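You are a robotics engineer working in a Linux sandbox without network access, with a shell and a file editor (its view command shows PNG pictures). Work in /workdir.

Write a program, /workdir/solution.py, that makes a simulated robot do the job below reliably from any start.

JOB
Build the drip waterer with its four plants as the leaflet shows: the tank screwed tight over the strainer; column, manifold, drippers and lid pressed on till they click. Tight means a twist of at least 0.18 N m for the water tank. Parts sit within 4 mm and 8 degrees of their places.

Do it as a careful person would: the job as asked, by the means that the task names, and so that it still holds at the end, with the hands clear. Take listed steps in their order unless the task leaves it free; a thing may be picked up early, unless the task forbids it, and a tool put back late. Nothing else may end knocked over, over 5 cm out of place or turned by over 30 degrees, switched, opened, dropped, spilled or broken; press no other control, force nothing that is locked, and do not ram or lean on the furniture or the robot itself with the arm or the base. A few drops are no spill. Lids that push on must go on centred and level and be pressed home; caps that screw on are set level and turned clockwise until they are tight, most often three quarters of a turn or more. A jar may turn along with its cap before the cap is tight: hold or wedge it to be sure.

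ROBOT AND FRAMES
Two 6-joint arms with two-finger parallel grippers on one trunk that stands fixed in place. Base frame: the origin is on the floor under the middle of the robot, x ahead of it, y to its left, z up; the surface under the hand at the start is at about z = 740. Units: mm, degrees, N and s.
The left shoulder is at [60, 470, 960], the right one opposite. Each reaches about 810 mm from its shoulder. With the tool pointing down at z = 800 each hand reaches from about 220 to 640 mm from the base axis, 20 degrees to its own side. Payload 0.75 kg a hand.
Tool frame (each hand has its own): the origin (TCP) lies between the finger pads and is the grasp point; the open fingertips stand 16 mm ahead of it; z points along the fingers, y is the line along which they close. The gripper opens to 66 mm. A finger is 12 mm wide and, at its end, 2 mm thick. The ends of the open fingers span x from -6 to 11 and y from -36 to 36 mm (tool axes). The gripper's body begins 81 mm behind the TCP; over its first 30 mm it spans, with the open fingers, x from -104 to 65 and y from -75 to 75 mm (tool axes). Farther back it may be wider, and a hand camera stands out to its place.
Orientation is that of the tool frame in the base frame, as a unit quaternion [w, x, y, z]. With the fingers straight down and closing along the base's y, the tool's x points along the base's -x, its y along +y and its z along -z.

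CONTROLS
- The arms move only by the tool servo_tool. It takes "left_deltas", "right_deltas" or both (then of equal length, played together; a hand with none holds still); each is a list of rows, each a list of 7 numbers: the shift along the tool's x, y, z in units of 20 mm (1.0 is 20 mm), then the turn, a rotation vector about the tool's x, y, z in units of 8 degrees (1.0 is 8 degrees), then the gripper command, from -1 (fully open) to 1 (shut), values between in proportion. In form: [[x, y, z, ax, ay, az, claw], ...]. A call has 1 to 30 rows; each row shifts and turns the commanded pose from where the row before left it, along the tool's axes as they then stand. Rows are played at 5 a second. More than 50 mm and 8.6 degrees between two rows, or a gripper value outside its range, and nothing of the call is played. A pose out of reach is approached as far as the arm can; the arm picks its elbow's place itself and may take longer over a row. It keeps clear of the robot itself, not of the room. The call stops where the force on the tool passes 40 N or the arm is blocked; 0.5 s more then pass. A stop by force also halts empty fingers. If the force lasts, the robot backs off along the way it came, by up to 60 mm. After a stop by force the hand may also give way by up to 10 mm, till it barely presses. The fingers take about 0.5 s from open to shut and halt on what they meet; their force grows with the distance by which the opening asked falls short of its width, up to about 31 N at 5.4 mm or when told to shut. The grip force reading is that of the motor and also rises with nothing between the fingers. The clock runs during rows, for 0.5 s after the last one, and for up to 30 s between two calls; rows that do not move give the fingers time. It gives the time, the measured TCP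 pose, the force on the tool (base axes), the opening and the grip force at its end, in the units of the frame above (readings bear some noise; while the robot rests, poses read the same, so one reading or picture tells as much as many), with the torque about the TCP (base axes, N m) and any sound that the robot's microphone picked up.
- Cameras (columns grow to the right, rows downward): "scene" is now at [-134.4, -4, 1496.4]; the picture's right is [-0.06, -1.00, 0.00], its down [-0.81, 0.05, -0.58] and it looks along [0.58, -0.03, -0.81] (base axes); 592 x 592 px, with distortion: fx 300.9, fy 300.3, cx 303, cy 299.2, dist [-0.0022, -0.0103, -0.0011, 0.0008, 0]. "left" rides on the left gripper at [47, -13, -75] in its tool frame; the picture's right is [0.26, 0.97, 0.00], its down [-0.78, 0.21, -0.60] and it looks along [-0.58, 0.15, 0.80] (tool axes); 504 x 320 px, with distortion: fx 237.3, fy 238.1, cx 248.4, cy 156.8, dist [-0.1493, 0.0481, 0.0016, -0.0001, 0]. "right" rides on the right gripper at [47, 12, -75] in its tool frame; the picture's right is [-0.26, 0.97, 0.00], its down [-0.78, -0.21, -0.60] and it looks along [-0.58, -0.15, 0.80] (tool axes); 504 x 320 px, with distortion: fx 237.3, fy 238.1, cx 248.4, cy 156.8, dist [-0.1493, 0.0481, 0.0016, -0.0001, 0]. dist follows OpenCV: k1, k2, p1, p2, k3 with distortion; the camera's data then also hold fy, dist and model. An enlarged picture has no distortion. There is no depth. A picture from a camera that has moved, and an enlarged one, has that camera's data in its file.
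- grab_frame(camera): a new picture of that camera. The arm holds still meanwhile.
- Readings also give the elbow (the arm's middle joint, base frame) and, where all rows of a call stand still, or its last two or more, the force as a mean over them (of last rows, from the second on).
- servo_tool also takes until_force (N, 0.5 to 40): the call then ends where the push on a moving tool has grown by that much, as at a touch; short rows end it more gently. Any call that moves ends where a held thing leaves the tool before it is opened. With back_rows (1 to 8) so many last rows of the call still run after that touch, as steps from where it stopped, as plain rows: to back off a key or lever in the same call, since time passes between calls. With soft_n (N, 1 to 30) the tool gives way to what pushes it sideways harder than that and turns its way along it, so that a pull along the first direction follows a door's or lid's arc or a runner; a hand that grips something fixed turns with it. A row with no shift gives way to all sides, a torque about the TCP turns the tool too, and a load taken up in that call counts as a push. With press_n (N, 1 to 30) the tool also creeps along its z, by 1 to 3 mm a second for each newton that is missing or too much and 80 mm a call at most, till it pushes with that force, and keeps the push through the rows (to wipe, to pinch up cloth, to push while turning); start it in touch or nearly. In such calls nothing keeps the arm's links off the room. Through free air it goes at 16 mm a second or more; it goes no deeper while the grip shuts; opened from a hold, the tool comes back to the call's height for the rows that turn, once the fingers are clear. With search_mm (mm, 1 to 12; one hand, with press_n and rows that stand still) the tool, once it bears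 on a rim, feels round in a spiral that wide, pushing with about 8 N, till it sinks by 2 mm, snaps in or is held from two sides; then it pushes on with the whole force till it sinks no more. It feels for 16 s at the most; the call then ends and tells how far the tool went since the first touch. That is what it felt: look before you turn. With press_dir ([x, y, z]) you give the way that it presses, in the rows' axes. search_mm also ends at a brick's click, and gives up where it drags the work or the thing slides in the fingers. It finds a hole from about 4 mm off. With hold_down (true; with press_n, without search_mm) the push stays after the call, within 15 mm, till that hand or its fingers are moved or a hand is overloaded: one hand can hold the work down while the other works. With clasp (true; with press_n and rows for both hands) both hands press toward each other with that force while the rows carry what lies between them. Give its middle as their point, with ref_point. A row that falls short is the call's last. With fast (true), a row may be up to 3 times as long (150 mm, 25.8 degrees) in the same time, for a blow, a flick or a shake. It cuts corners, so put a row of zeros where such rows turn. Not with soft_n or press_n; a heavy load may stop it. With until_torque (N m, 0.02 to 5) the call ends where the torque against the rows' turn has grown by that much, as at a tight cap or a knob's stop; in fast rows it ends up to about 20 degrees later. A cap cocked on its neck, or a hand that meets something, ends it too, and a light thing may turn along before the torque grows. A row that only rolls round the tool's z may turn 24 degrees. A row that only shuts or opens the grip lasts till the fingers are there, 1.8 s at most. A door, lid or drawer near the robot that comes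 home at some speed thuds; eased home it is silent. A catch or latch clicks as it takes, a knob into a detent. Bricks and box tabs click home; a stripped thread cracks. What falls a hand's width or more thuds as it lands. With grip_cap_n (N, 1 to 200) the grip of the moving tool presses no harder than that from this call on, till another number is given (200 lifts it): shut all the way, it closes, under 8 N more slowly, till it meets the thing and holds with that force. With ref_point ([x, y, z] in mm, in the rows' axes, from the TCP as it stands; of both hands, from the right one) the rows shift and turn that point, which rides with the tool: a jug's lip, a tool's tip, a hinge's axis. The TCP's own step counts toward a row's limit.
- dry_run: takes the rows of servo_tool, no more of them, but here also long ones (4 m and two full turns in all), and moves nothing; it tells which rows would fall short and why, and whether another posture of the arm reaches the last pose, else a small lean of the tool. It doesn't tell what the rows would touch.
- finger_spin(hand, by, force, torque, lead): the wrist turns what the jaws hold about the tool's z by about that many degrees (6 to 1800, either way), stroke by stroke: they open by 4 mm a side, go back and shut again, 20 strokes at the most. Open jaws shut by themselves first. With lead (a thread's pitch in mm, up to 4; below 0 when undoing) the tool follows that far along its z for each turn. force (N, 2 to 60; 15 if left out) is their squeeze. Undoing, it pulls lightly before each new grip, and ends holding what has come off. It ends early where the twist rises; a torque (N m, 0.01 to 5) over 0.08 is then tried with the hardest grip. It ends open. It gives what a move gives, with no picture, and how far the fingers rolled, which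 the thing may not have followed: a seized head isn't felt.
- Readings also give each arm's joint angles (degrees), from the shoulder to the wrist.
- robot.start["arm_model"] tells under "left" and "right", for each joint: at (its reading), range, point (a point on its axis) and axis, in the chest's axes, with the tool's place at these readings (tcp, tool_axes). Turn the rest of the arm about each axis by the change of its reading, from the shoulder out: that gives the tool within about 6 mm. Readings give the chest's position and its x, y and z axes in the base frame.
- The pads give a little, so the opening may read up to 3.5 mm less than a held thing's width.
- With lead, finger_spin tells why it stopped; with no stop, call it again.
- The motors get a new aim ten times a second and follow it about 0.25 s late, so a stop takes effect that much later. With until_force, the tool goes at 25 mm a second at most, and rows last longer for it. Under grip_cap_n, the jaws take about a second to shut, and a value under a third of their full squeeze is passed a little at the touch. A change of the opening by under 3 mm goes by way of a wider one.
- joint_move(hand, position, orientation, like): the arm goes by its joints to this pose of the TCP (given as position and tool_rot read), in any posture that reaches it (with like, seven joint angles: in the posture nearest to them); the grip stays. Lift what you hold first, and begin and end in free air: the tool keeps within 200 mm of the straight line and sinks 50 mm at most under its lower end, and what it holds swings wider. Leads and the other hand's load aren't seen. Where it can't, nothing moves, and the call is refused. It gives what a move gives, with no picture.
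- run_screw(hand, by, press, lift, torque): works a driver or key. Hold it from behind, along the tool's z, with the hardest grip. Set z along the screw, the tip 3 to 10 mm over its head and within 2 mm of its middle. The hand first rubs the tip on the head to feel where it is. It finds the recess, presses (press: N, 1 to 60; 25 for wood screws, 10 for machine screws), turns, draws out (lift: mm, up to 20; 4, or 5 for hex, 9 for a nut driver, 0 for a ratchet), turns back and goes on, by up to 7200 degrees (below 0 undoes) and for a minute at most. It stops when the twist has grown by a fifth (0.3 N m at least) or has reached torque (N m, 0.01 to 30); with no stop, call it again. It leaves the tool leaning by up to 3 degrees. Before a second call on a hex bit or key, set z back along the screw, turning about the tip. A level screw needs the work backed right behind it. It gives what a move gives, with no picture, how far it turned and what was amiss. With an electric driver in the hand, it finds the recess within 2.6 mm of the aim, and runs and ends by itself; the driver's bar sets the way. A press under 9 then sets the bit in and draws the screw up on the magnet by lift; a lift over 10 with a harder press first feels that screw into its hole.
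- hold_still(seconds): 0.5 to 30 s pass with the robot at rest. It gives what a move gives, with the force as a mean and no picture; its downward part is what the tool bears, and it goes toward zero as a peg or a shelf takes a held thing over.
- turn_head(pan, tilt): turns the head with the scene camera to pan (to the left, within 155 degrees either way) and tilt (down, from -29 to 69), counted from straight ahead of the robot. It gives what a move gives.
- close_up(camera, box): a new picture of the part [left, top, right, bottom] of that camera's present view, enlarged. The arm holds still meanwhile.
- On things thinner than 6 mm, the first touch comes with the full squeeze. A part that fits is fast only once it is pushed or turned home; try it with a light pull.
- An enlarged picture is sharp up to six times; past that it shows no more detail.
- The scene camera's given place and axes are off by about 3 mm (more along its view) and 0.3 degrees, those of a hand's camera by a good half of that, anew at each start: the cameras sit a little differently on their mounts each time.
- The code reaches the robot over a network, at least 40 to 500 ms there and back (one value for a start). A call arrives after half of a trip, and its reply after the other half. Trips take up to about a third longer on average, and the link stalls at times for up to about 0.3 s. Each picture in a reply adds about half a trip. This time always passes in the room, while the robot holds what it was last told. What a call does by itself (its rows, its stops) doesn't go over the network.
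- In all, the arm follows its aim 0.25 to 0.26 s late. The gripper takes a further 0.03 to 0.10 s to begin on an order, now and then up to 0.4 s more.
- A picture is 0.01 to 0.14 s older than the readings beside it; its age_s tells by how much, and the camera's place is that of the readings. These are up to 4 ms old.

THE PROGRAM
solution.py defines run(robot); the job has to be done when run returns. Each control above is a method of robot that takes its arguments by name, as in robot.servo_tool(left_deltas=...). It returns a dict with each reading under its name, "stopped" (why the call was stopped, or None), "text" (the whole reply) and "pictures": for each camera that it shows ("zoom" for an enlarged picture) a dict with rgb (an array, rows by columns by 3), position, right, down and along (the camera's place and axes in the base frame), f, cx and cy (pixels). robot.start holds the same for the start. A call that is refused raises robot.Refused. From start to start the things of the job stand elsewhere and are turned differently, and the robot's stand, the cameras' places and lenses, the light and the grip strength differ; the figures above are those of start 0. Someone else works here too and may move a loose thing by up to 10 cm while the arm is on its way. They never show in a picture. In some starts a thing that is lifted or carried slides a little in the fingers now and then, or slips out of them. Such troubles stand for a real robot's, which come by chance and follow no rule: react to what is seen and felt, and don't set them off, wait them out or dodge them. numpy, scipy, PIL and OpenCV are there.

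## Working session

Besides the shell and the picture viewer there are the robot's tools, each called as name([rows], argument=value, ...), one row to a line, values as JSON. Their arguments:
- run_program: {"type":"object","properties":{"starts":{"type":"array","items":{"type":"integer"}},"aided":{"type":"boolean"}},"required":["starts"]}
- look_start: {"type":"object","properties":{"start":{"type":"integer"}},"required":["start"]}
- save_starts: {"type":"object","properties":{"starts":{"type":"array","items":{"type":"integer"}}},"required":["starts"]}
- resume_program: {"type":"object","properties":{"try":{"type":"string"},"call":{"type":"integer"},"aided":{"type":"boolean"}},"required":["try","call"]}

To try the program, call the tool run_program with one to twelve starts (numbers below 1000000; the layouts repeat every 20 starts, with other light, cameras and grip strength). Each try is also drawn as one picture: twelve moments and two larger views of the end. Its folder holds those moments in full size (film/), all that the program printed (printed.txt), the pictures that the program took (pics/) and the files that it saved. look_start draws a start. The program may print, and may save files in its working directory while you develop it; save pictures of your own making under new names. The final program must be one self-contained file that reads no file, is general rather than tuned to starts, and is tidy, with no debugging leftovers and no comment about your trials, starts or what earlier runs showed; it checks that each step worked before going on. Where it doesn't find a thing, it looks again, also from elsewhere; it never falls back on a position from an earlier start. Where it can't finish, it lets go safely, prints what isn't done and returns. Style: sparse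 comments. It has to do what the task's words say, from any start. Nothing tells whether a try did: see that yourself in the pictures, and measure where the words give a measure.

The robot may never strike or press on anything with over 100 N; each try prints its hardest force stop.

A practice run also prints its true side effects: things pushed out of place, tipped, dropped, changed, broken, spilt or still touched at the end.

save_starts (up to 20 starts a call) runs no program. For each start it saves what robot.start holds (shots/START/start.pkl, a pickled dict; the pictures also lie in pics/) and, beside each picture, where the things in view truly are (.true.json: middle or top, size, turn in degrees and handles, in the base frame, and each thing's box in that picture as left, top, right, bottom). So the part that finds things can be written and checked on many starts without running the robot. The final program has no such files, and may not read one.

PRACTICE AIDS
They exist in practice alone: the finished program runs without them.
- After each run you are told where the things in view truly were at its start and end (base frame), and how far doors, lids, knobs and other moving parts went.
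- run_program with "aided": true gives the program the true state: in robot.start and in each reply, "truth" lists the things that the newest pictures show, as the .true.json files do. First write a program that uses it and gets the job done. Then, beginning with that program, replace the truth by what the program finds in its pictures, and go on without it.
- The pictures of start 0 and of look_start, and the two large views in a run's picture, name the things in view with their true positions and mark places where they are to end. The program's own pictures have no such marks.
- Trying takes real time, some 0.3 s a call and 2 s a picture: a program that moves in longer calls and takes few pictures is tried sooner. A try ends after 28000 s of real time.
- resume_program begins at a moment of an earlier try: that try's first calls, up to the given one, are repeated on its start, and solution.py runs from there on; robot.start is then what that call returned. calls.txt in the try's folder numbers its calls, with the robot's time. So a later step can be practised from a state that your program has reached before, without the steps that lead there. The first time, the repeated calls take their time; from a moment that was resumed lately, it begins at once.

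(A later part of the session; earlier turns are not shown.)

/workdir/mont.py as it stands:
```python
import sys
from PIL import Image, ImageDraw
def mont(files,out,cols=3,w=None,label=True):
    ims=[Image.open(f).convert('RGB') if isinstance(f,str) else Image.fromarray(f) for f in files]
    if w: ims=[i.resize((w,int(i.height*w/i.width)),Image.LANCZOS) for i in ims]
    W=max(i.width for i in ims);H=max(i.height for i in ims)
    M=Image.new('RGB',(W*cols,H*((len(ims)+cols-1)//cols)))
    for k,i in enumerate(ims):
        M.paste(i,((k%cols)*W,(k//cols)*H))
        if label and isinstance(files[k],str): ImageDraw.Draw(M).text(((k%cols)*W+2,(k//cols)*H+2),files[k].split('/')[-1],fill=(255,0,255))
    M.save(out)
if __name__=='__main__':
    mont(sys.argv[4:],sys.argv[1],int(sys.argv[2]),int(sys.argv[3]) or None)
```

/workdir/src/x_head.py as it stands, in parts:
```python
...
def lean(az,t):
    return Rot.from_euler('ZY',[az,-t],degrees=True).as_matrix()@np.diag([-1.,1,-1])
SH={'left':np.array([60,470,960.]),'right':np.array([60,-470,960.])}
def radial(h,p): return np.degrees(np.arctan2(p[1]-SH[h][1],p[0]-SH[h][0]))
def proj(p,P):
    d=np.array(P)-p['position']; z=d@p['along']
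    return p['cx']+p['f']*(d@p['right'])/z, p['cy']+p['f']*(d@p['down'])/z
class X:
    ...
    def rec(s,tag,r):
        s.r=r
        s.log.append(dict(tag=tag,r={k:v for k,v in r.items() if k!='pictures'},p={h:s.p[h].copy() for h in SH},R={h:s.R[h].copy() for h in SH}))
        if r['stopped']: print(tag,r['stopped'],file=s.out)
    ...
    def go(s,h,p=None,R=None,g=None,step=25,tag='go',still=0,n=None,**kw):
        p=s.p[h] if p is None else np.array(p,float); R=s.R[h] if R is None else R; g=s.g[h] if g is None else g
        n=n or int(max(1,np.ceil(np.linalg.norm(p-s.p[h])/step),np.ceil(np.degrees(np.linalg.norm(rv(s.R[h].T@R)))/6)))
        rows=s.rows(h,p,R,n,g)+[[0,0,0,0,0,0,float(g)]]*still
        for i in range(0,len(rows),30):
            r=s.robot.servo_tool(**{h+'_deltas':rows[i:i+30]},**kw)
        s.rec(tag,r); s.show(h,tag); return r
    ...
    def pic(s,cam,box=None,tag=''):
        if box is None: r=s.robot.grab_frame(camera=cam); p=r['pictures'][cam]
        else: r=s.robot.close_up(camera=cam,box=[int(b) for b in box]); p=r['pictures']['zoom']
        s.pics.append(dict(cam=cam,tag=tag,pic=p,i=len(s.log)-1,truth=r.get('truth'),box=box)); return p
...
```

```bash
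cd /workdir; cat $(ls -d runs/*/ | tail -1)log.txt | tr -d ',' | tr -s ' ' | sed 's/\] \[[^]]*\] 66.*/]/'
```

```text
go 3.9 [328.6 479.2 1002.0] err [-1.4 -0.8 2. ] [-0.9 0.1 -0.1] [0.7 -0.9 5.3]
go 7.2 [524.0 -19.2 881.0] err [-1. -4.2 1. ] [-0.7 0.4 -0.3] [-12.6 -11.7 4.1]
hold 8.9 [524.8 -18.1 881.3] err [-0.2 -3.1 1.3] [-0.4 0.1 -0.3] [-11.4 -10.3 4.2]
hold 10.7 [525.1 -17.8 881.5] err [ 0.1 -2.8 1.5] [-0.4 0.1 -0.3] [-10.0 -8.6 3.5]
hold 16.4 [525.5 -17.5 881.8] err [ 0.5 -2.5 1.8] [-0.4 0.1 -0.3] [-6.9 -5.9 3.6]
zero 17.4 [525.6 -17.5 881.8] err [ 0.6 -2.5 1.8] [-0.4 0.1 -0.3] [-5.9 -6.8 4.1]
zero 18.4 [525.6 -17.4 881.7] err [ 0.6 -2.4 1.7] [-0.4 0.1 -0.3] [-7.1 -6.0 2.9]
rad+1 19.3 [525.3 -15.8 880.9] err [-1.1 -2.2 0.9] [-0.3 0. 0.2] [-12.7 -11.4 3.4]
rad+1 20.3 [527.4 -13.8 882.5] err [-0.5 -1.6 2.5] [-0. -0.2 0.1] [-14.7 -11.9 2.5]
rad+1 21.2 [528.6 -12.5 882.8] err [-0.7 -1.7 2.8] [-0. -0.2 0.1] [-13.4 -13.5 2.4]
rad+1 22.2 [530.6 -10.9 882.7] err [-0.1 -1.5 2.7] [-0.1 -0.3 0.3] [-13.6 -13.5 1.4]
rad+1 23.2 [532.2 -9.2 882.8] err [ 0.1 -1.2 2.8] [-0.1 -0.3 0.3] [-13.8 -14.4 2.9]
rad+1 24.1 [533.8 -7.9 883.1] err [ 0.2 -1.3 3.1] [-0.1 -0.3 0.3] [-14.8 -13.2 1.4]
rad-1 25.1 [533.9 -7.9 883.0] err [1.8 0.1 3. ] [-0.1 -0.3 0.3] [2.4 1.2 4.6]
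rad-1 26.0 [532.7 -8.6 880.6] err [2. 0.8 0.6] [-0.3 -0.1 0.2] [5.3 4.7 3.7]
rad-1 27.0 [530.6 -10.8 875.7] err [ 1.3 0. -4.3] [-0.6 0.3 0.3] [7.1 7.7 2.5]
rad-1 27.9 [527.9 -13.3 869.4] err [ 0. -1.1 -10.6] [-0.9 0.6 0.2] [8.8 9.9 0.0]
rad-1 28.9 [526.7 -14.8 866.5] err [ 0.3 -1.2 -13.5] [-1.1 0.8 0. ] [11.8 10.7 -2.8]
rad-1 29.8 [524.5 -16.8 862.2] err [ -0.5 -1.8 -17.8] [-1.3 1.1 0.2] [13.5 12.7 -4.7]
rad-1 30.8 [523.3 -17.9 860.0] err [ -0.3 -1.5 -20. ] [-1.5 1.2 0.2] [15.1 13.8 -5.9]
rad-1 31.8 [521.5 -19.8 857.3] err [ -0.6 -2. -22.7] [-1.7 1.4 0.1] [16.4 14.5 -6.9]
tan+1 32.7 [521.2 -19.6 857.6] err [ 0.5 -3.2 -22.4] [-1.7 1.4 0.1] [15.3 13.8 -6.8]
tan+1 33.7 [520.0 -18.2 858.2] err [ 0.7 -3.3 -21.8] [-1.7 1.3 -0. ] [14.9 13.6 -5.7]
tan+1 34.6 [518.5 -16.8 858.1] err [ 0.6 -3.3 -21.9] [-1.7 1.3 0.1] [12.9 11.6 -7.2]
tan+1 35.6 [517.1 -15.4 858.7] err [ 0.6 -3.3 -21.3] [-1.6 1.1 -0. ] [12.5 11.4 -5.5]
tan+1 36.5 [515.7 -13.9 858.9] err [ 0.6 -3.2 -21.1] [-1.6 1.1 -0. ] [13.0 11.0 -6.1]
tan+1 37.5 [514.1 -12.4 859.0] err [ 0.4 -3.2 -21. ] [-1.6 1.1 -0. ] [11.4 10.1 -7.0]
tan-1 38.4 [513.7 -12.1 859.2] err [ -1.4 -1.4 -20.8] [-1.7 1.2 0.2] [11.1 13.1 -5.5]
tan-1 39.4 [513.8 -12.1 859.5] err [ -2.7 -0. -20.5] [-1.5 1.2 0.3] [11.7 13.6 -6.6]
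tan-1 40.4 [515.2 -14.2 859.5] err [ -2.7 -0.7 -20.5] [-1.6 1.3 0.3] [12.2 15.0 -6.1]
tan-1 41.3 [517.0 -15.8 859.9] err [ -2.3 -0.9 -20.1] [-1.6 1.3 0.3] [11.2 14.2 -4.7]
tan-1 42.3 [517.6 -16.6 859.8] err [ -3.1 -0.2 -20.2] [-1.6 1.3 0.3] [11.4 14.1 -7.0]
tan-1 43.2 [519.6 -18.7 860.3] err [ -2.5 -0.9 -19.7] [-1.5 1.1 0.3] [12.4 14.6 -4.9]
tan-1 44.2 [520.5 -19.9 860.3] err [ -3. -0.7 -19.7] [-1.5 1.1 0.3] [11.6 13.0 -5.5]
tan-1 45.1 [522.3 -21.5 860.7] err [ -2.6 -0.8 -19.3] [-1.4 1.3 0.4] [6.5 6.6 -5.5]
z+1 46.1 [522.4 -21.6 861.0] err [ -2.5 -0.9 -21. ] [-1.4 1.3 0.2] [9.2 9.2 -8.1]
z+1 47.0 [522.2 -21.8 860.9] err [ -2.7 -1.1 -23.1] [-1.4 1.3 0.2] [9.2 9.2 -8.1]
z+1 48.0 [521.8 -22.2 862.3] err [ -3.1 -1.5 -23.7] [-1.6 1.4 0.3] [8.0 5.7 -9.0]
z+1 48.9 [521.7 -22.2 864.1] err [ -3.2 -1.5 -23.9] [-1.7 1.3 0.3] [6.9 5.5 -9.1]
z+1 49.9 [521.6 -22.4 865.4] err [ -3.3 -1.7 -24.6] [-1.8 1.4 0.4] [5.9 4.8 -8.9]
z+1 50.9 [521.4 -22.6 867.5] err [ -3.5 -1.9 -24.5] [-1.8 1.4 0.4] [4.4 4.9 -8.2]
z-1 51.8 [521.5 -22.6 867.9] err [ -3.4 -1.9 -22.1] [-1.8 1.4 0.4] [9.4 7.4 -6.3]
z-1 52.8 [522.0 -22.4 868.6] err [ -2.9 -1.7 -19.4] [-1.5 1.1 0.3] [9.1 8.7 -5.2]
z-1 53.8 [522.5 -22.0 869.2] err [ -2.4 -1.3 -16.8] [-1.4 1.1 0.3] [4.4 5.8 -4.0]
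z-1 54.7 [522.8 -21.8 870.0] err [ -2.1 -1.1 -14. ] [-1.2 0.9 0.2] [6.0 4.8 -2.8]
z-1 55.7 [523.3 -21.6 870.6] err [ -1.6 -0.9 -11.4] [-1.1 0.8 0.3] [3.4 3.4 -0.8]
z-1 56.6 [523.7 -21.1 871.5] err [-1.2 -0.4 -8.5] [-0.8 0.5 0.3] [9.8 9.0 -0.4]
z-1 57.6 [523.7 -20.8 871.7] err [-1.2 -0.1 -6.3] [-0.6 0.5 0.3] [6.9 7.9 1.0]
z-1 58.5 [523.8 -20.8 871.7] err [-1.1 -0.1 -4.3] [-0.5 0.4 0.2] [4.8 5.7 0.5]
[0 0 40] 59.7 [521.9 -22.9 889.9] err [ -3. -2.2 -26.1] [-1.8 1.4 0.4] [0.6 0.7 -8.2]
zero 60.7 [521.8 -22.7 890.7] err [ -3.1 -2. -25.3] [-1.8 1.4 0.4] [2.2 1.5 -8.8]
[0 0 -40] 61.8 [524.5 -19.6 884.1] err [-0.4 1.1 8.1] [ 0.1 -0.4 0.2] [1.0 2.6 5.6]
zero 62.8 [524.9 -19.9 883.3] err [-0. 0.8 7.3] [ 0.1 -0.5 0.2] [0.5 2.0 5.7]
[0 0 -30] 63.9 [525.7 -19.3 854.1] err [0.8 1.4 8.1] [ 0.1 -0.4 0.2] [1.7 3.1 5.4]
zero 64.9 [525.7 -19.3 853.1] err [0.8 1.4 7.1] [ 0.2 -0.3 0.3] [0.0 1.0 5.4]
[0 0 30] 66.1 [520.8 -23.9 849.9] err [ -4.1 -3.2 -26.1] [-1.9 1.5 0.5] [0.1 0.1 -9.2]
zero 67.1 [521.3 -24.0 851.0] err [ -3.6 -3.3 -25. ] [-1.9 1.5 0.5] [2.9 0.8 -9.4]
[-30 30 0] 68.2 [495.5 3.6 854.0] err [ 0.6 -5.7 -22. ] [-1.7 1.4 -0. ] [0.0 -2.4 -6.6]
zero 69.2 [495.5 4.1 855.1] err [ 0.6 -5.2 -20.9] [-1.8 1.2 0.1] [2.9 0.0 -8.0]
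[30 -30 0] 70.3 [522.8 -22.8 854.9] err [ -2.1 -2.1 -21.1] [-1.8 1.3 0.3] [9.0 9.1 -6.3]
zero 71.3 [522.9 -22.8 855.3] err [ -2. -2.1 -20.7] [-1.6 1.4 0.3] [7.1 7.9 -7.1]
```

```bash
cd /workdir; cat > kin.py <<'EOF'
import numpy as np, pickle
from scipy.spatial.transform import Rotation as Rot
np.set_printoptions(suppress=True,linewidth=200,precision=2)
def R_of(q): return Rot.from_quat([q[1],q[2],q[3],q[0]]).as_matrix()
def rv(R): return Rot.from_matrix(R).as_rotvec()
def Rv(v): return Rot.from_rotvec(v).as_matrix()
J=[0,1,3,4,5,6]
class Kin:
    def __init__(s,m):
        s.q0=np.radians(np.array(m['at'])[J]); s.P=np.array(m['point'])[J]+[0,0,960]; s.A=np.array(m['axis'])[J]; s.A/=np.linalg.norm(s.A,axis=1)[:,None]
        s.tcp=np.array(m['tcp'])+[0,0,960]; s.Rt=Rot.from_matrix(np.array(m['tool_axes']).T).as_matrix()
    def fk(s,q,jac=False):
        R=np.eye(3);t=np.zeros(3);ax=[];pt=[]
        for j in range(6):
            ax.append(R@s.A[j]); pt.append(R@s.P[j]+t)
            Rj=Rv(s.A[j]*(q[j]-s.q0[j])); t=t+R@(s.P[j]-Rj@s.P[j]); R=R@Rj
        p=R@s.tcp+t; Rt=R@s.Rt
        if jac:
            ax=np.array(ax);pt=np.array(pt)
            return p,Rt,np.vstack([np.cross(ax,p-pt).T,ax.T]),ax,pt
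        return p,Rt
    def ik(s,p,R,q):
        q=q.copy()
        for i in range(20):
            p0,R0,Jm,_,_=s.fk(q,True); e=np.r_[p-p0,rv(R@R0.T)]
            q+=np.linalg.solve(Jm,e)
            if np.abs(e).max()<1e-6: break
        return q
EOF
python3 -c "
from kin import *
log,pics=pickle.load(open('runs/004_start0/log.pkl','rb'))
for h in ['left','right']:
  for s in [0,5]:
    k=Kin(pickle.load(open(f'shots/{s}/start.pkl','rb'))['arm_model'][h]); p,R,_,ax,pt=k.fk(np.zeros(6),True); print(h,p,R.ravel(),ax.ravel(),pt.ravel())
h='right';k=Kin(log[0]['r']['arm_model'][h])
for l in log:
    r=l['r']; q=np.radians(np.array(r[h+'_joint angles'])[J]); qc=k.ik(l['p'][h],l['R'][h],q); qr=k.ik(np.array(r[h+'_position']),R_of(r[h+'_tool_rot']),q)
    print(l['tag'][:6],np.degrees(qr),np.degrees(qr-qc))
" | tr -s ' '
```

```text
left [ 119.32 470.02 1759.83] [ 1. 0. -0. -0. 1. -0. 0. 0. 1.] [ 0. 0. -1. -0. 1. 0. -0. 1. -0. 0. -0. -1. -0. 1. -0. 0. 0. -1.] [ 60. 470. 911.9 60. 470. 960. 119.53 470.02 1260. 119.54 470.06 1460.01 119.44 469.96 1560.02 119.41 470.02 1664.83]
left [ 119.48 470.06 1759.82] [ 1. 0. -0. -0. 1. 0. 0. -0. 1.] [ 0. 0. -1. 0. 1. 0. 0. 1. 0. -0. -0. -1. 0. 1. -0. -0. -0. -1.] [ 60. 470. 912. 60. 470. 960. 119.57 470.03 1259.99 119.54 469.96 1459.99 119.53 470.04 1560. 119.54 470.1 1664.81]
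right [ 119.4 -469.99 1759.71] [ 1. -0. -0. 0. 1. 0. 0. -0. 1.] [ 0. 0. 1. -0. 1. 0. -0. 1. -0. -0. -0. 1. -0. 1. 0. -0. 0. 1.] [ 60. -470. 912. 60. -470. 960. 119.54 -469.95 1259.98 119.46 -470.02 1459.92 119.5 -470. 1560. 119.48 -470.08 1664.7 ]
right [ 119.53 -469.95 1759.59] [ 1. -0. -0. 0. 1. 0. 0. -0. 1.] [ 0. 0. 1. 0. 1. 0. 0. 1. -0. 0. 0. 1. -0. 1. -0. -0. 0. 1.] [ 60. -470. 911.9 60. -470. 960. 119.63 -470.01 1259.96 119.6 -469.94 1459.91 119.64 -469.98 1559.88 119.61 -469.99 1664.59]
start [35.63 4.29 92.03 0.01 84.3 35.59] [0. 0. 0. 0. 0. 0.]
go [35.71 4.28 92.02 -0.15 84.29 35.57] [ 0.08 -0. -0.01 -0.16 -0.01 -0.02]
go [44.25 38.57 80.58 -1.19 11.63 1.05] [-0.13 -0.64 0.58 -1.18 0.78 1.08]
hold [44.29 38.72 80.45 -1.66 11.21 1.58] [-0.08 -0.49 0.45 -1.65 0.37 1.62]
hold [44.29 38.77 80.3 -1.65 11.31 1.57] [-0.08 -0.43 0.3 -1.64 0.46 1.61]
hold [44.28 38.83 80.13 -1.6 11.42 1.52] [-0.09 -0.38 0.13 -1.59 0.58 1.56]
zero [44.28 38.84 80.11 -1.57 11.44 1.49] [-0.1 -0.36 0.11 -1.56 0.59 1.52]
zero [44.29 38.87 80.09 -1.6 11.43 1.52] [-0.09 -0.34 0.09 -1.59 0.59 1.56]
rad+1 [44.28 39.09 79.89 0.49 11.31 -0.91] [-0.1 -0.47 0.56 0.5 0.14 -0.87]
rad+1 [44.29 39.4 79.13 0.15 11.44 -0.4 ] [-0.08 -0.51 0.47 0.16 -0.05 -0.37]
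rad+1 [44.31 39.69 78.52 0.11 11.76 -0.35] [-0.07 -0.58 0.55 0.12 -0.05 -0.32]
rad+1 [44.26 40.15 77.7 0.53 12.06 -1.01] [-0.12 -0.48 0.42 0.54 -0.08 -0.97]
rad+1 [44.27 40.56 76.9 0.47 12.46 -0.94] [-0.11 -0.43 0.3 0.48 -0.01 -0.91]
rad+1 [44.25 40.91 76.17 0.53 12.83 -1.01] [-0.13 -0.45 0.28 0.54 0.03 -0.98]
rad-1 [44.24 40.93 76.15 0.55 12.83 -1.04] [-0.14 -0.06 -0.44 0.57 0.37 -1.01]
rad-1 [44.29 40.96 76.46 0.21 12.77 -0.64] [-0.09 0.32 -0.83 0.22 0.64 -0.6 ]
rad-1 [44.25 40.95 77.25 0.77 12.48 -1.25] [-0.13 0.68 -0.72 0.78 0.67 -1.21]
rad-1 [44.26 40.97 78.34 0.67 11.78 -1.05] [-0.11 1.06 -0.31 0.68 0.3 -1.02]
rad-1 [44.31 40.97 78.81 -0.36 11.61 0.07] [-0.07 1.41 -0.52 -0.35 0.44 0.1 ]
rad-1 [44.24 40.94 79.61 0.83 11.22 -1.24] [-0.13 1.73 -0.39 0.84 0.37 -1.2 ]
rad-1 [44.28 40.91 80.06 0.3 10.98 -0.69] [-0.1 2.05 -0.61 0.32 0.45 -0.66]
rad-1 [44.28 40.78 80.75 0.11 10.69 -0.46] [-0.09 2.27 -0.57 0.12 0.47 -0.43]
tan+1 [44.32 40.73 80.77 -0.06 10.71 -0.27] [-0.29 2.22 -0.55 0.96 0.49 -1.38]
tan+1 [44.61 40.68 80.78 -2.16 10.69 2.02] [-0.23 2.17 -0.54 -0.15 0.46 -0.21]
tan+1 [44.83 40.68 80.8 -2.81 10.7 2.7 ] [-0.25 2.16 -0.52 0.21 0.46 -0.66]
tan+1 [45.08 40.6 80.91 -4.25 10.52 4.34] [-0.22 2.08 -0.39 -0.24 0.27 -0.16]
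tan+1 [45.32 40.59 80.88 -5.19 10.58 5.42] [-0.22 2.06 -0.41 -0.19 0.3 -0.2 ]
tan+1 [45.57 40.57 80.9 -6.21 10.6 6.59] [-0.2 2.03 -0.38 -0.22 0.3 -0.15]
tan-1 [45.54 40.55 80.85 -4.79 10.75 5.04] [ 0. 2.02 -0.45 0.21 0.47 -0.58]
tan-1 [45.49 40.52 80.89 -4. 10.64 4.23] [ 0.18 1.99 -0.42 0.01 0.38 -0.27]
tan-1 [45.21 40.43 81.02 -2.98 10.62 3.08] [ 0.13 1.92 -0.29 0.04 0.38 -0.29]
tan-1 [44.93 40.42 80.96 -1.84 10.68 1.78] [ 0.09 1.9 -0.35 0.17 0.45 -0.46]
tan-1 [44.81 40.4 81.01 -1.39 10.65 1.25] [ 0.21 1.89 -0.31 -0.37 0.42 0.15]
tan-1 [44.49 40.32 81.13 -0.2 10.46 -0.19] [ 0.11 1.81 -0.19 -0.18 0.24 -0.16]
tan-1 [44.32 40.29 81.2 0.51 10.43 -1. ] [ 0.17 1.78 -0.12 -0.48 0.2 0.16]
tan-1 [43.98 40.29 81.08 2.58 10.62 -3.21] [ 0.07 1.77 -0.24 0.6 0.39 -0.9 ]
z+1 [43.99 40.26 81.05 2.2 10.7 -2.69] [ 0.08 1.94 -0.2 0.26 0.2 -0.44]
z+1 [43.99 40.22 81.15 2.22 10.64 -2.7 ] [ 0.08 2.1 -0.03 0.33 -0.12 -0.5 ]
z+1 [44. 40. 81.17 2.05 10.99 -2.65] [ 0.08 2.07 0.06 0.2 -0.04 -0.49]
z+1 [44.04 39.81 81.12 1.32 11.27 -1.95] [ 0.13 2.07 0.08 -0.49 -0.02 0.17]
z+1 [44. 39.65 81.06 1.84 11.6 -2.57] [ 0.09 2.11 0.1 0.08 0.04 -0.49]
z+1 [44. 39.39 81.1 1.81 11.83 -2.53] [ 0.09 2.04 0.21 0.08 -0. -0.5 ]
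z-1 [43.99 39.36 81.06 1.83 11.89 -2.56] [ 0.08 1.82 0.1 0.06 0.33 -0.48]
z-1 [43.99 39.32 81.21 1.71 11.39 -2.39] [ 0.07 1.59 0.17 -0.1 0.1 -0.28]
z-1 [43.96 39.36 81.09 2.13 11.34 -2.8 ] [ 0.04 1.43 -0.02 0.28 0.31 -0.64]
z-1 [43.99 39.3 81.17 1.51 11.06 -2.15] [ 0.08 1.18 -0.01 -0.38 0.3 0.05]
z-1 [43.94 39.3 81.14 2.15 10.92 -2.83] [ 0.02 0.99 -0.11 0.21 0.42 -0.58]
z-1 [43.95 39.27 81.21 2.19 10.5 -2.92] [ 0.03 0.76 -0.11 0.2 0.27 -0.61]
z-1 [43.93 39.26 81.29 2.96 10.24 -3.52] [ 0.01 0.55 -0.08 0.92 0.26 -1.16]
z-1 [43.95 39.26 81.37 2.43 10.05 -2.9 ] [ 0.04 0.35 -0.07 0.33 0.34 -0.49]
[0, 0, [43.94 37.25 80.25 1.64 14.81 -2.39] [ 0.02 2.05 0.53 0.29 -0.33 -0.74]
zero [43.96 37.18 80.2 1.55 14.93 -2.29] [ 0.05 1.99 0.48 0.2 -0.21 -0.64]
[0, 0, [44.01 38.14 81.32 1.84 10.26 -2.37] [ 0.1 -0.77 -0.12 -0.26 0.55 0.04]
zero [43.97 38.22 81.4 1.85 10. -2.43] [ 0.06 -0.69 -0.04 -0.25 0.29 -0.02]
[0, 0, [43.94 41.42 81.7 3.33 6.6 -3.92] [ 0.03 -0.67 -0.33 -0.08 0.66 -0.17]
zero [43.9 41.53 81.74 4.56 6.43 -5.11] [-0.01 -0.56 -0.28 1.14 0.48 -1.37]
[0, 0, [43.91 41.03 81.79 2.97 9.66 -3.79] [ 0. 2.11 0.35 0.87 -0.05 -1.37]
zero [43.87 40.96 81.68 3.12 9.85 -3.97] [-0.05 2.04 0.24 1.02 0.14 -1.56]
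[-30, [ 48.38 40.95 81.14 -17.24 10.69 19.41] [-0.46 1.87 0.03 1.82 0.19 -2.18]
zero [ 48.45 40.89 81.06 -17.81 10.79 19.82] [-0.38 1.81 -0.05 1.25 0.29 -1.77]
[30, - [43.93 40.84 81.16 1.62 10.26 -2.47] [ 0.01 1.92 -0.28 -0.47 0.55 -0.06]
zero [43.86 40.8 81.2 2.79 10.17 -3.48] [-0.05 1.88 -0.24 0.7 0.46 -1.07]
```

```bash
cd /workdir; cat src/x_head.py > solution.py; cat >> solution.py <<'EOF'
def main(x,robot):
    x.go('left',[330,480,1000]); x.go('right',[330,-500,1000])
    x.rec('head',robot.turn_head(pan=0,tilt=48))
    sc=x.pic('scene',tag='full')
    T={}
    for t in x.pics[-1]['truth']: T.setdefault(t['name'],[]).append(np.array(t['centre']))
    def cu(P,w,tag):
        u,v=proj(sc,P); x.pic('scene',[u-w,v-w,u+w,v+w],tag)
    cu(T['waterer base'][0],38,'base'); cu(T['waterer pot board'][0]+[0,0,20],45,'pots'); cu(T['waterer parts board'][0]+[0,0,20],64,'parts')
    cu(T['cross manifold'][0],28,'man'); cu(T['water tank'][0],25,'tank'); cu(T['square column'][0],25,'col')
    B=np.array([525,-15,750.]); rng=np.random.default_rng(1)
    for h in ['right','left']:
        if robot.start['head pan, tilt'][0]==-3.2:
            P=np.array([380,-120 if h=='right' else 120,980.]); v=P-sc['position']; v/=np.linalg.norm(v)
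            z=np.cross([0,0,1],v)*(1 if h=='right' else -1); z/=np.linalg.norm(z); y=-v if h=='right' else v
            x.go(h,P,np.array([np.cross(y,z),y,z]).T,still=3); cu(P-70*z,60,'side'+h); cu(P-30*z,30,'side'+h)
            if h=='right':
                x.go(h,P,np.array([-v,np.cross(z,-v),z]).T,still=3); cu(P-70*z,60,'top'); x.go(h,g=1,still=3); cu(P-40*z,35,'top'); x.pic(h,tag='shut'); x.go(h,g=-1)
        az=radial(h,B)
        for i in range(16):
            t=rng.uniform(0,42); a=az+rng.uniform(-45,45); R=lean(a,t)@Rv([rng.uniform(-.2,.2),0,0])
            along=R@[-.58,0,.8]; el=np.arcsin(-along[2])+np.radians(8+t*.25)
            d=rng.uniform(200,300); hd=along*[1,1,0]/np.linalg.norm(along[:2])
            C=B-d*(hd*np.cos(el)-[0,0,np.sin(el)]); P=C-R@[47,0,-75]; P[2]=max(P[2],885)
            W=P-200*R[:,2]-SH[h]; n=np.linalg.norm(W)
            if n>570: P-=W*[1,1,0]*(n-570)/n
            x.go(h,P,R,still=3,tag='view'); x.pic(h,tag='view')
            if i==0: x.pic(h,[92,0,412,320],tag='zoomsq'); x.pic(h,[0,0,504,320],tag='zoomfull')
            x.rec('after',robot.hold_still(seconds=.5))
        x.go(h,[330,480 if h=='left' else -500,1000],lean(0,0))
EOF
```

```text
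(no output)
```

run_program(starts=[0,8,12], aided=true)

```text
start 0: the program crashed; ended at 9 s after 4 calls; force stops 0; side effects: none; picture: runs/005_start0/film.png
truly, at the start (base frame, mm): potted jade plant middle [479.0, 347.0, 783.0], turned -89.0 degrees; potted jade plant middle [480.0, 267.0, 783.0], turned -89.0 degrees; potted jade plant middle [579.0, 348.0, 783.0], turned -89.0 degrees; potted jade plant middle [580.0, 268.0, 783.0], turned -89.0 degrees; yellow strainer middle [411.0, -424.0, 778.0], turned -84.0 degrees; square column middle [531.0, 192.0, 797.0], turned -89.0 degrees; cross manifold middle [558.0, -348.0, 768.0], turned -84.0 degrees; red dripper middle [390.0, -225.0, 772.0], turned -84.0 degrees; red dripper middle [395.0, -275.0, 772.0], turned -84.0 degrees; red dripper middle [400.0, -324.0, 772.0], turned -84.0 degrees; red dripper middle [405.0, -374.0, 772.0], turned -84.0 degrees; water tank middle [599.0, -203.0, 789.0], turned -84.0 degrees; tank lid middle [479.0, -216.0, 763.0], turned -84.0 degrees; waterer parts board middle [510.0, -313.0, 758.0], turned -84.0 degrees; waterer base middle [525.0, -15.0, 757.0], turned -90.0 degrees; waterer pot board middle [530.0, 267.0, 754.0], turned -89.0 degrees
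truly, at the end (base frame, mm): potted jade plant middle [479.0, 347.0, 783.0], turned -89.0 degrees; potted jade plant middle [480.0, 267.0, 783.0], turned -89.0 degrees; potted jade plant middle [579.0, 348.0, 783.0], turned -89.0 degrees; potted jade plant middle [580.0, 268.0, 783.0], turned -89.0 degrees; yellow strainer middle [411.0, -424.0, 778.0], turned -84.0 degrees; square column middle [531.0, 192.0, 797.0], turned -89.0 degrees; cross manifold middle [558.0, -348.0, 768.0], turned -84.0 degrees; red dripper middle [390.0, -225.0, 772.0], turned -84.0 degrees; red dripper middle [395.0, -275.0, 772.0], turned -84.0 degrees; red dripper middle [400.0, -324.0, 772.0], turned -84.0 degrees; red dripper middle [405.0, -374.0, 772.0], turned -84.0 degrees; water tank middle [599.0, -203.0, 789.0], turned -84.0 degrees; tank lid middle [479.0, -216.0, 763.0], turned -84.0 degrees; waterer parts board middle [510.0, -313.0, 758.0], turned -84.0 degrees; waterer pot board middle [530.0, 267.0, 754.0], turned -89.0 degrees
real 6.9654364585876465
Traceback (most recent call last):
  File "solution.py", line 48, in run
    try: main(x,robot)
         ~~~~^^^^^^^^^
  File "solution.py", line 58, in main
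    cu(T['waterer base'][0],38,'base'); cu(T['waterer pot board'][0]+[0,0,20],45,'pots'); cu(T['waterer parts board'][0]+[0,0,20],64,'parts')
       ~^^^^^^^^^^^^^^^^
KeyError: 'waterer base'

start 8: the program crashed; ended at 9 s after 4 calls; force stops 0; side effects: none; picture: runs/005_start8/film.png
truly, at the start (base frame, mm): potted jade plant middle [460.0, 354.0, 783.0], turned -94.0 degrees; potted jade plant middle [454.0, 274.0, 783.0], turned -94.0 degrees; potted jade plant middle [560.0, 347.0, 783.0], turned -94.0 degrees; potted jade plant middle [554.0, 267.0, 783.0], turned -94.0 degrees; yellow strainer middle [397.0, -424.0, 778.0], turned -94.0 degrees; square column middle [499.0, 196.0, 797.0], turned -94.0 degrees; cross manifold middle [556.0, -375.0, 768.0], turned -94.0 degrees; red dripper middle [411.0, -224.0, 772.0], turned -94.0 degrees; red dripper middle [407.0, -274.0, 772.0], turned -94.0 degrees; red dripper middle [404.0, -324.0, 772.0], turned -94.0 degrees; red dripper middle [400.0, -374.0, 772.0], turned -94.0 degrees; water tank middle [620.0, -239.0, 789.0], turned -94.0 degrees; tank lid middle [500.0, -231.0, 763.0], turned -94.0 degrees; waterer parts board middle [514.0, -332.0, 758.0], turned -94.0 degrees; waterer base middle [525.0, -15.0, 757.0], turned -90.0 degrees; waterer pot board middle [504.0, 270.0, 754.0], turned -94.0 degrees
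truly, at the end (base frame, mm): potted jade plant middle [460.0, 354.0, 783.0], turned -94.0 degrees; potted jade plant middle [454.0, 274.0, 783.0], turned -94.0 degrees; potted jade plant middle [560.0, 347.0, 783.0], turned -94.0 degrees; potted jade plant middle [554.0, 267.0, 783.0], turned -94.0 degrees; yellow strainer middle [397.0, -424.0, 778.0], turned -94.0 degrees; square column middle [499.0, 196.0, 797.0], turned -94.0 degrees; cross manifold middle [556.0, -375.0, 768.0], turned -94.0 degrees; red dripper middle [411.0, -224.0, 772.0], turned -94.0 degrees; red dripper middle [407.0, -274.0, 772.0], turned -94.0 degrees; red dripper middle [404.0, -324.0, 772.0], turned -94.0 degrees; red dripper middle [400.0, -374.0, 772.0], turned -94.0 degrees; water tank middle [620.0, -239.0, 789.0], turned -94.0 degrees; tank lid middle [500.0, -231.0, 763.0], turned -94.0 degrees; waterer parts board middle [514.0, -332.0, 758.0], turned -94.0 degrees; waterer pot board middle [504.0, 270.0, 754.0], turned -94.0 degrees
real 7.878448009490967
Traceback (most recent call last):
  File "solution.py", line 48, in run
    try: main(x,robot)
         ~~~~^^^^^^^^^
  File "solution.py", line 58, in main
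    cu(T['waterer base'][0],38,'base'); cu(T['waterer pot board'][0]+[0,0,20],45,'pots'); cu(T['waterer parts board'][0]+[0,0,20],64,'parts')
       ~^^^^^^^^^^^^^^^^
KeyError: 'waterer base'

start 12: the program crashed; ended at 10 s after 4 calls; force stops 0; side effects: none; picture: runs/005_start12/film.png
truly, at the start (base frame, mm): potted jade plant middle [475.0, 350.0, 783.0], turned -90.0 degrees; potted jade plant middle [475.0, 270.0, 783.0], turned -90.0 degrees; potted jade plant middle [575.0, 350.0, 783.0], turned -90.0 degrees; potted jade plant middle [575.0, 270.0, 783.0], turned -90.0 degrees; yellow strainer middle [425.0, -412.0, 778.0], turned -90.0 degrees; square column middle [525.0, 195.0, 797.0], turned -90.0 degrees; cross manifold middle [581.0, -353.0, 768.0], turned -90.0 degrees; red dripper middle [427.0, -212.0, 772.0], turned -90.0 degrees; red dripper middle [426.0, -262.0, 772.0], turned -90.0 degrees; red dripper middle [426.0, -312.0, 772.0], turned -90.0 degrees; red dripper middle [426.0, -362.0, 772.0], turned -90.0 degrees; water tank middle [637.0, -213.0, 789.0], turned -90.0 degrees; tank lid middle [517.0, -212.0, 763.0], turned -90.0 degrees; waterer base middle [525.0, -15.0, 757.0], turned -90.0 degrees; waterer pot board middle [525.0, 270.0, 754.0], turned -90.0 degrees; waterer parts board middle [536.0, -313.0, 758.0], turned -90.0 degrees
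truly, at the end (base frame, mm): potted jade plant middle [475.0, 350.0, 783.0], turned -90.0 degrees; potted jade plant middle [475.0, 270.0, 783.0], turned -90.0 degrees; potted jade plant middle [575.0, 350.0, 783.0], turned -90.0 degrees; potted jade plant middle [575.0, 270.0, 783.0], turned -90.0 degrees; yellow strainer middle [425.0, -412.0, 778.0], turned -90.0 degrees; square column middle [525.0, 195.0, 797.0], turned -90.0 degrees; cross manifold middle [581.0, -353.0, 768.0], turned -90.0 degrees; red dripper middle [427.0, -212.0, 772.0], turned -90.0 degrees; red dripper middle [426.0, -262.0, 772.0], turned -90.0 degrees; red dripper middle [426.0, -312.0, 772.0], turned -90.0 degrees; red dripper middle [426.0, -362.0, 772.0], turned -90.0 degrees; water tank middle [637.0, -213.0, 789.0], turned -90.0 degrees; tank lid middle [517.0, -212.0, 763.0], turned -90.0 degrees; waterer parts board middle [536.0, -313.0, 758.0], turned -90.0 degrees; waterer pot board middle [525.0, 270.0, 754.0], turned -90.0 degrees
real 6.478271007537842
Traceback (most recent call last):
  File "solution.py", line 48, in run
    try: main(x,robot)
         ~~~~^^^^^^^^^
  File "solution.py", line 58, in main
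    cu(T['waterer base'][0],38,'base'); cu(T['waterer pot board'][0]+[0,0,20],45,'pots'); cu(T['waterer parts board'][0]+[0,0,20],64,'parts')
       ~^^^^^^^^^^^^^^^^
KeyError: 'waterer base'
```

```bash
cd /workdir; ls runs; python3 -c "
import pickle
from mont import mont
log,pics=pickle.load(open('runs/005_start0/log.pkl','rb'))
print([(i,p['tag'],p['pic']['rgb'].shape[:2],p['pic']['f']) for i,p in enumerate(pics) if p['tag']!='view'])
mont([p['pic']['rgb'] for p in pics if p['tag'][:3] in('sid','top')],'v/a.png',3)
mont([p['pic']['rgb'] for p in pics if p['tag'][:3] in('vie','shu')][:9],'v/b.png',3)
"
```

```text
002_start0
003_start0
004_start0
005_start0
005_start12
005_start8
[(0, 'full', (592, 592), 300.9)]Traceback (most recent call last):
  File "<string>", line 6, in <module>
    mont([p['pic']['rgb'] for p in pics if p['tag'][:3] in('sid','top')],'v/a.png',3)
    ~~~~^^^^^^^^^^^^^^^^^^^^^^^^^^^^^^^^^^^^^^^^^^^^^^^^^^^^^^^^^^^^^^^^^^^^^^^^^^^^^
  File "/workdir/mont.py", line 6, in mont
    W=max(i.width for i in ims);H=max(i.height for i in ims)
ValueError: max() iterable argument is empty
```

View /workdir/v/a.png

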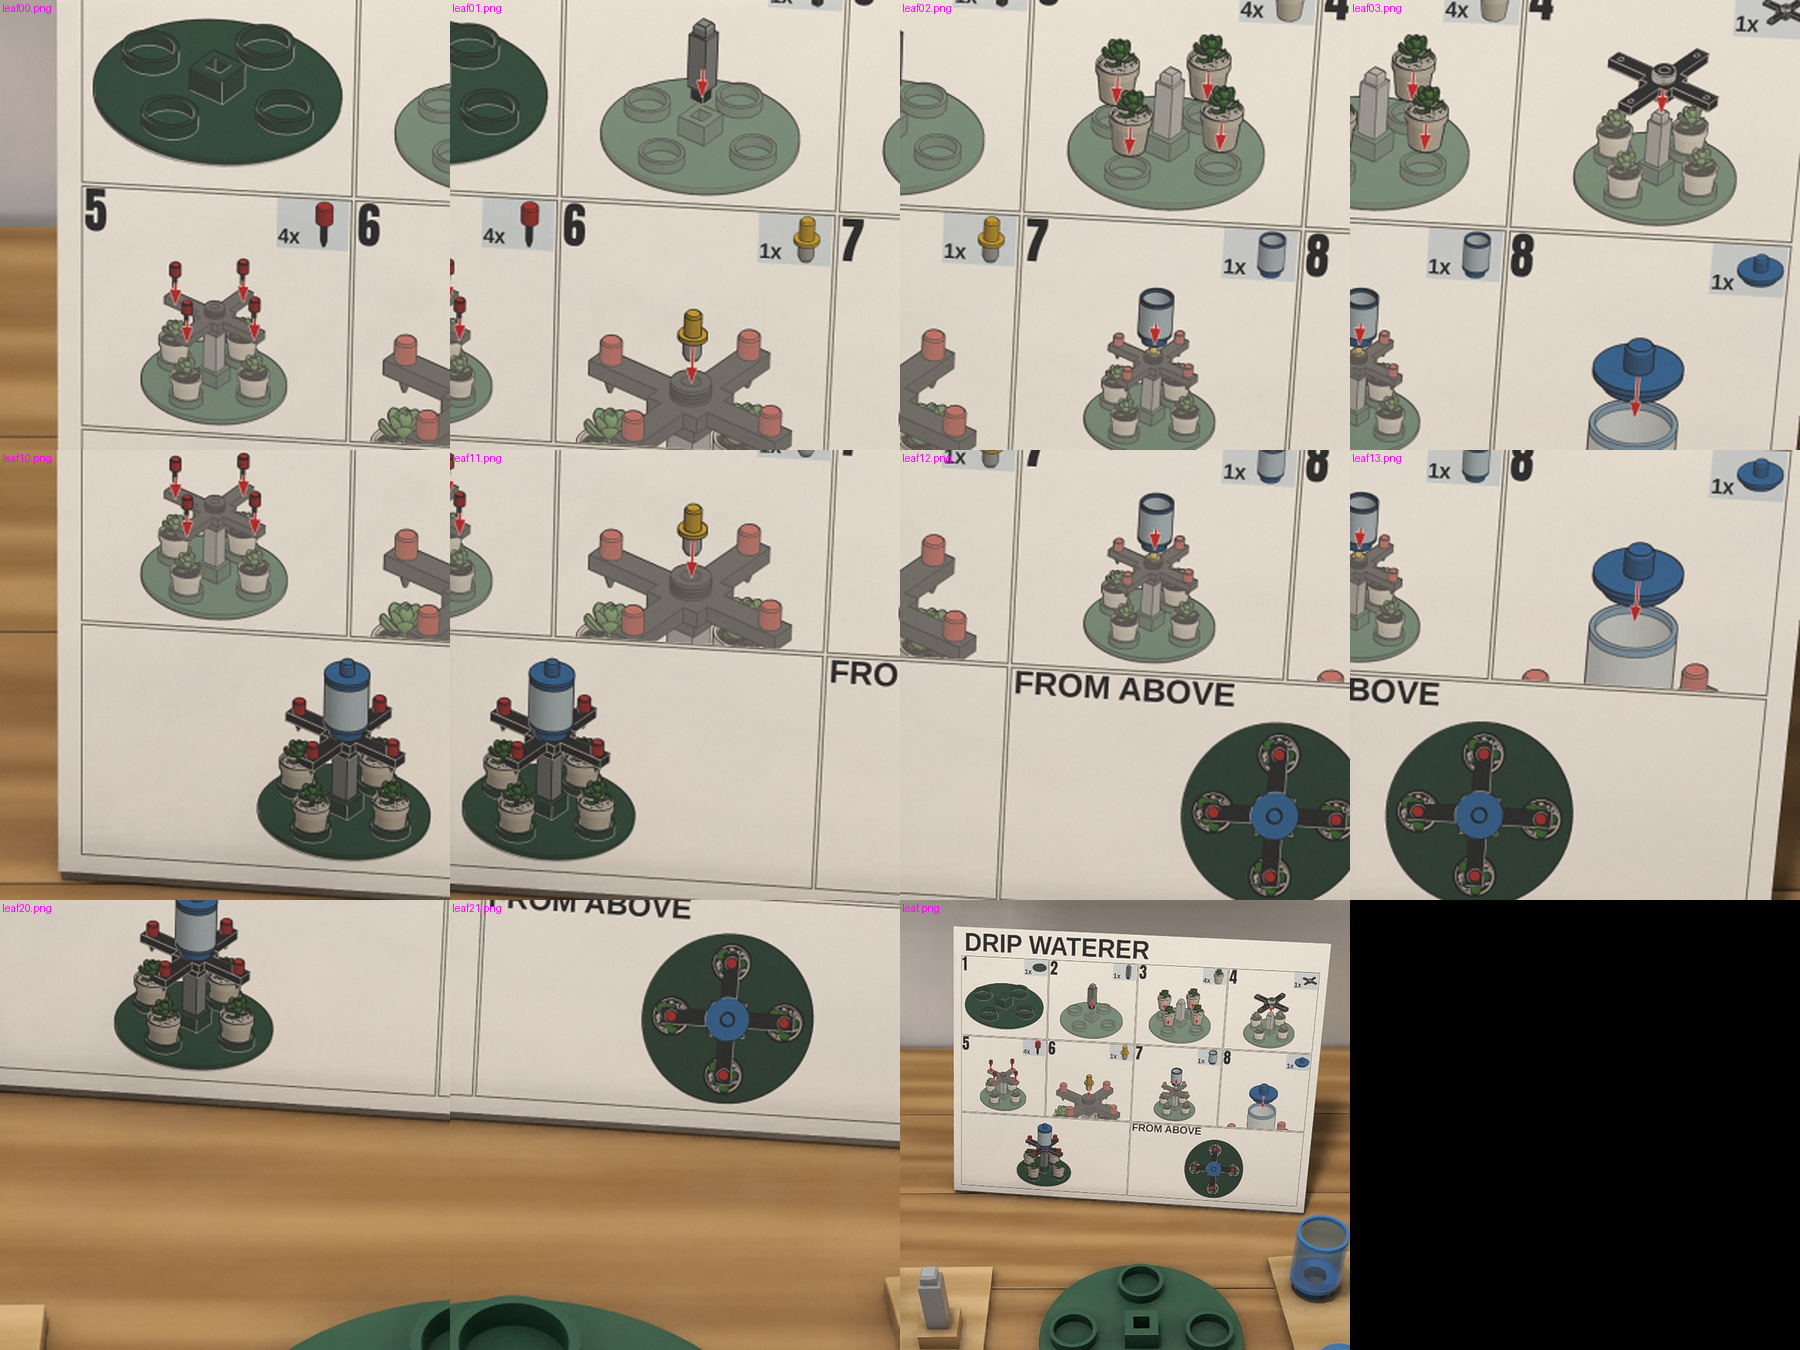

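View /workdir/v/b.png

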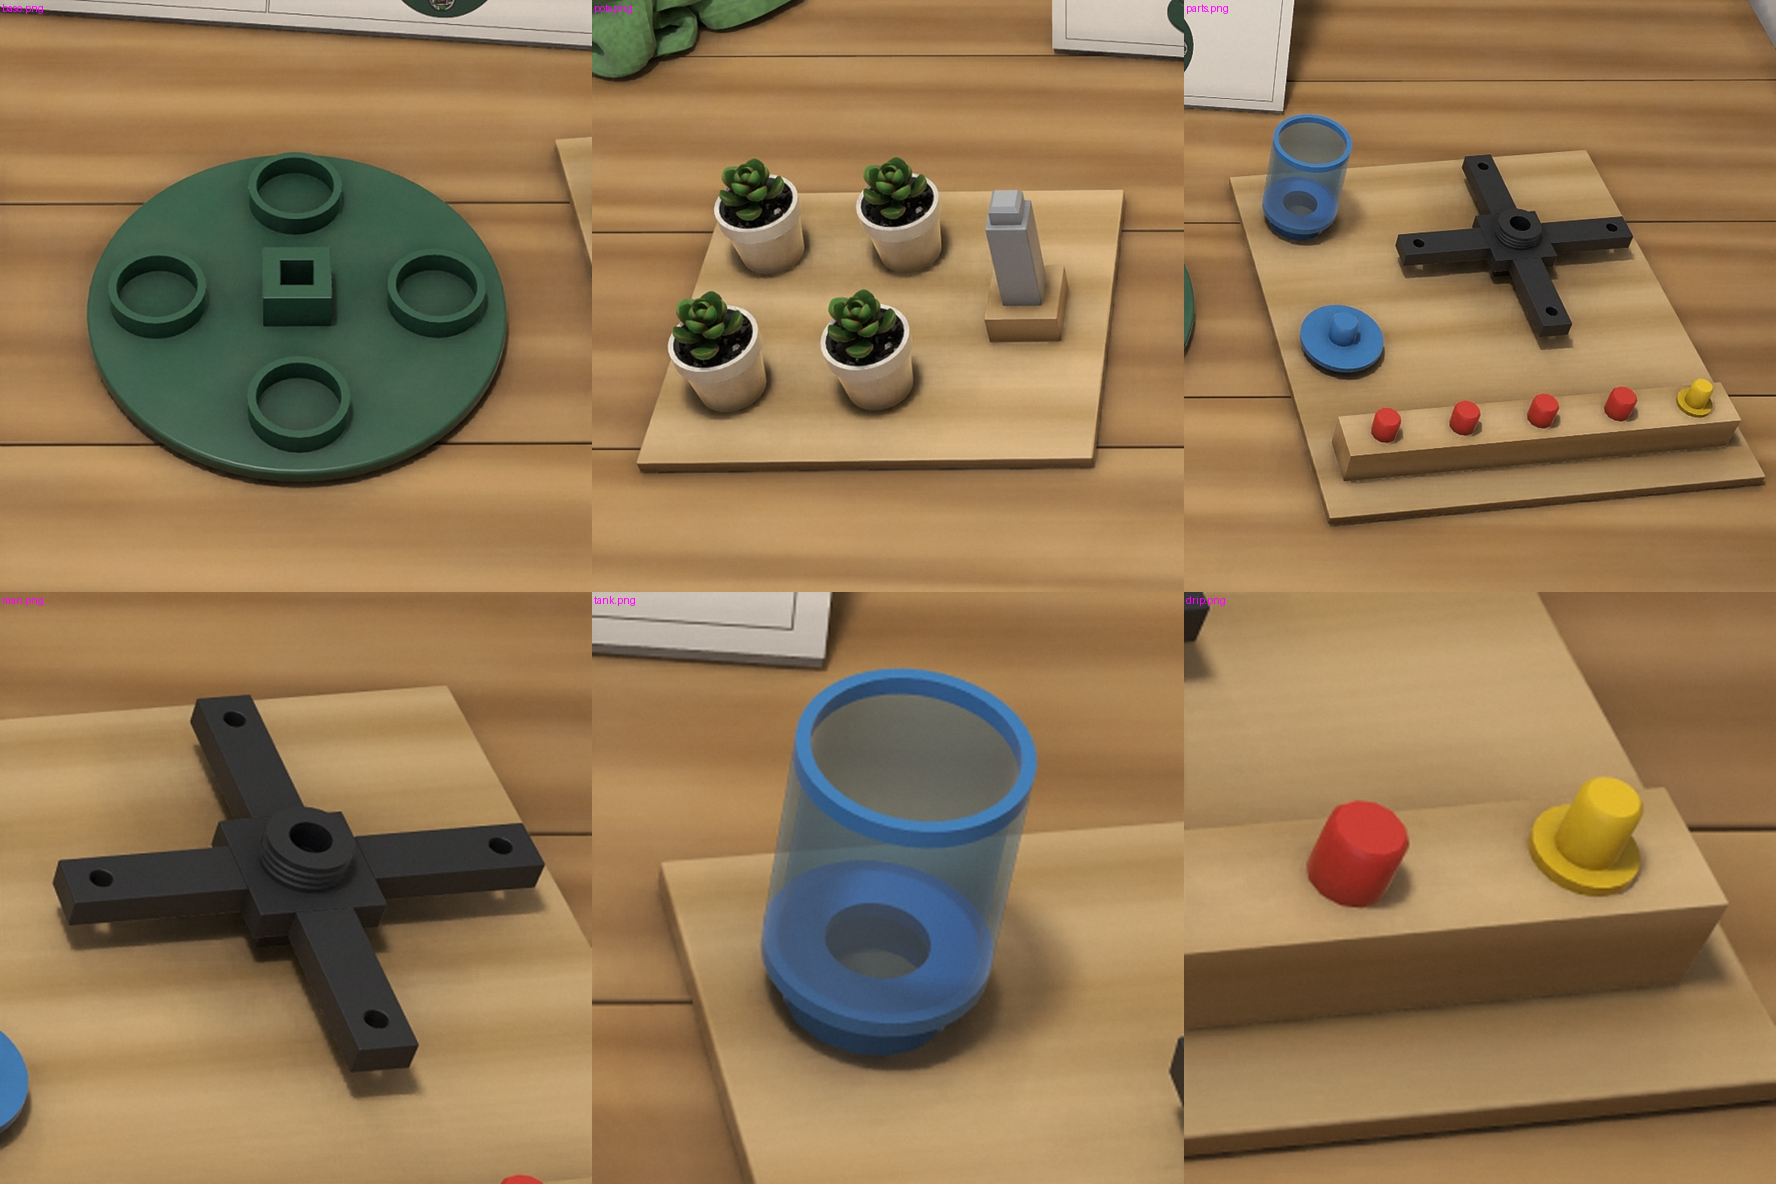

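```bash
cd /workdir; sed -i "s/for t in x.pics\[-1\]\['truth'\]/for t in robot.start['truth']/" solution.py
```

```text
(no output)
```

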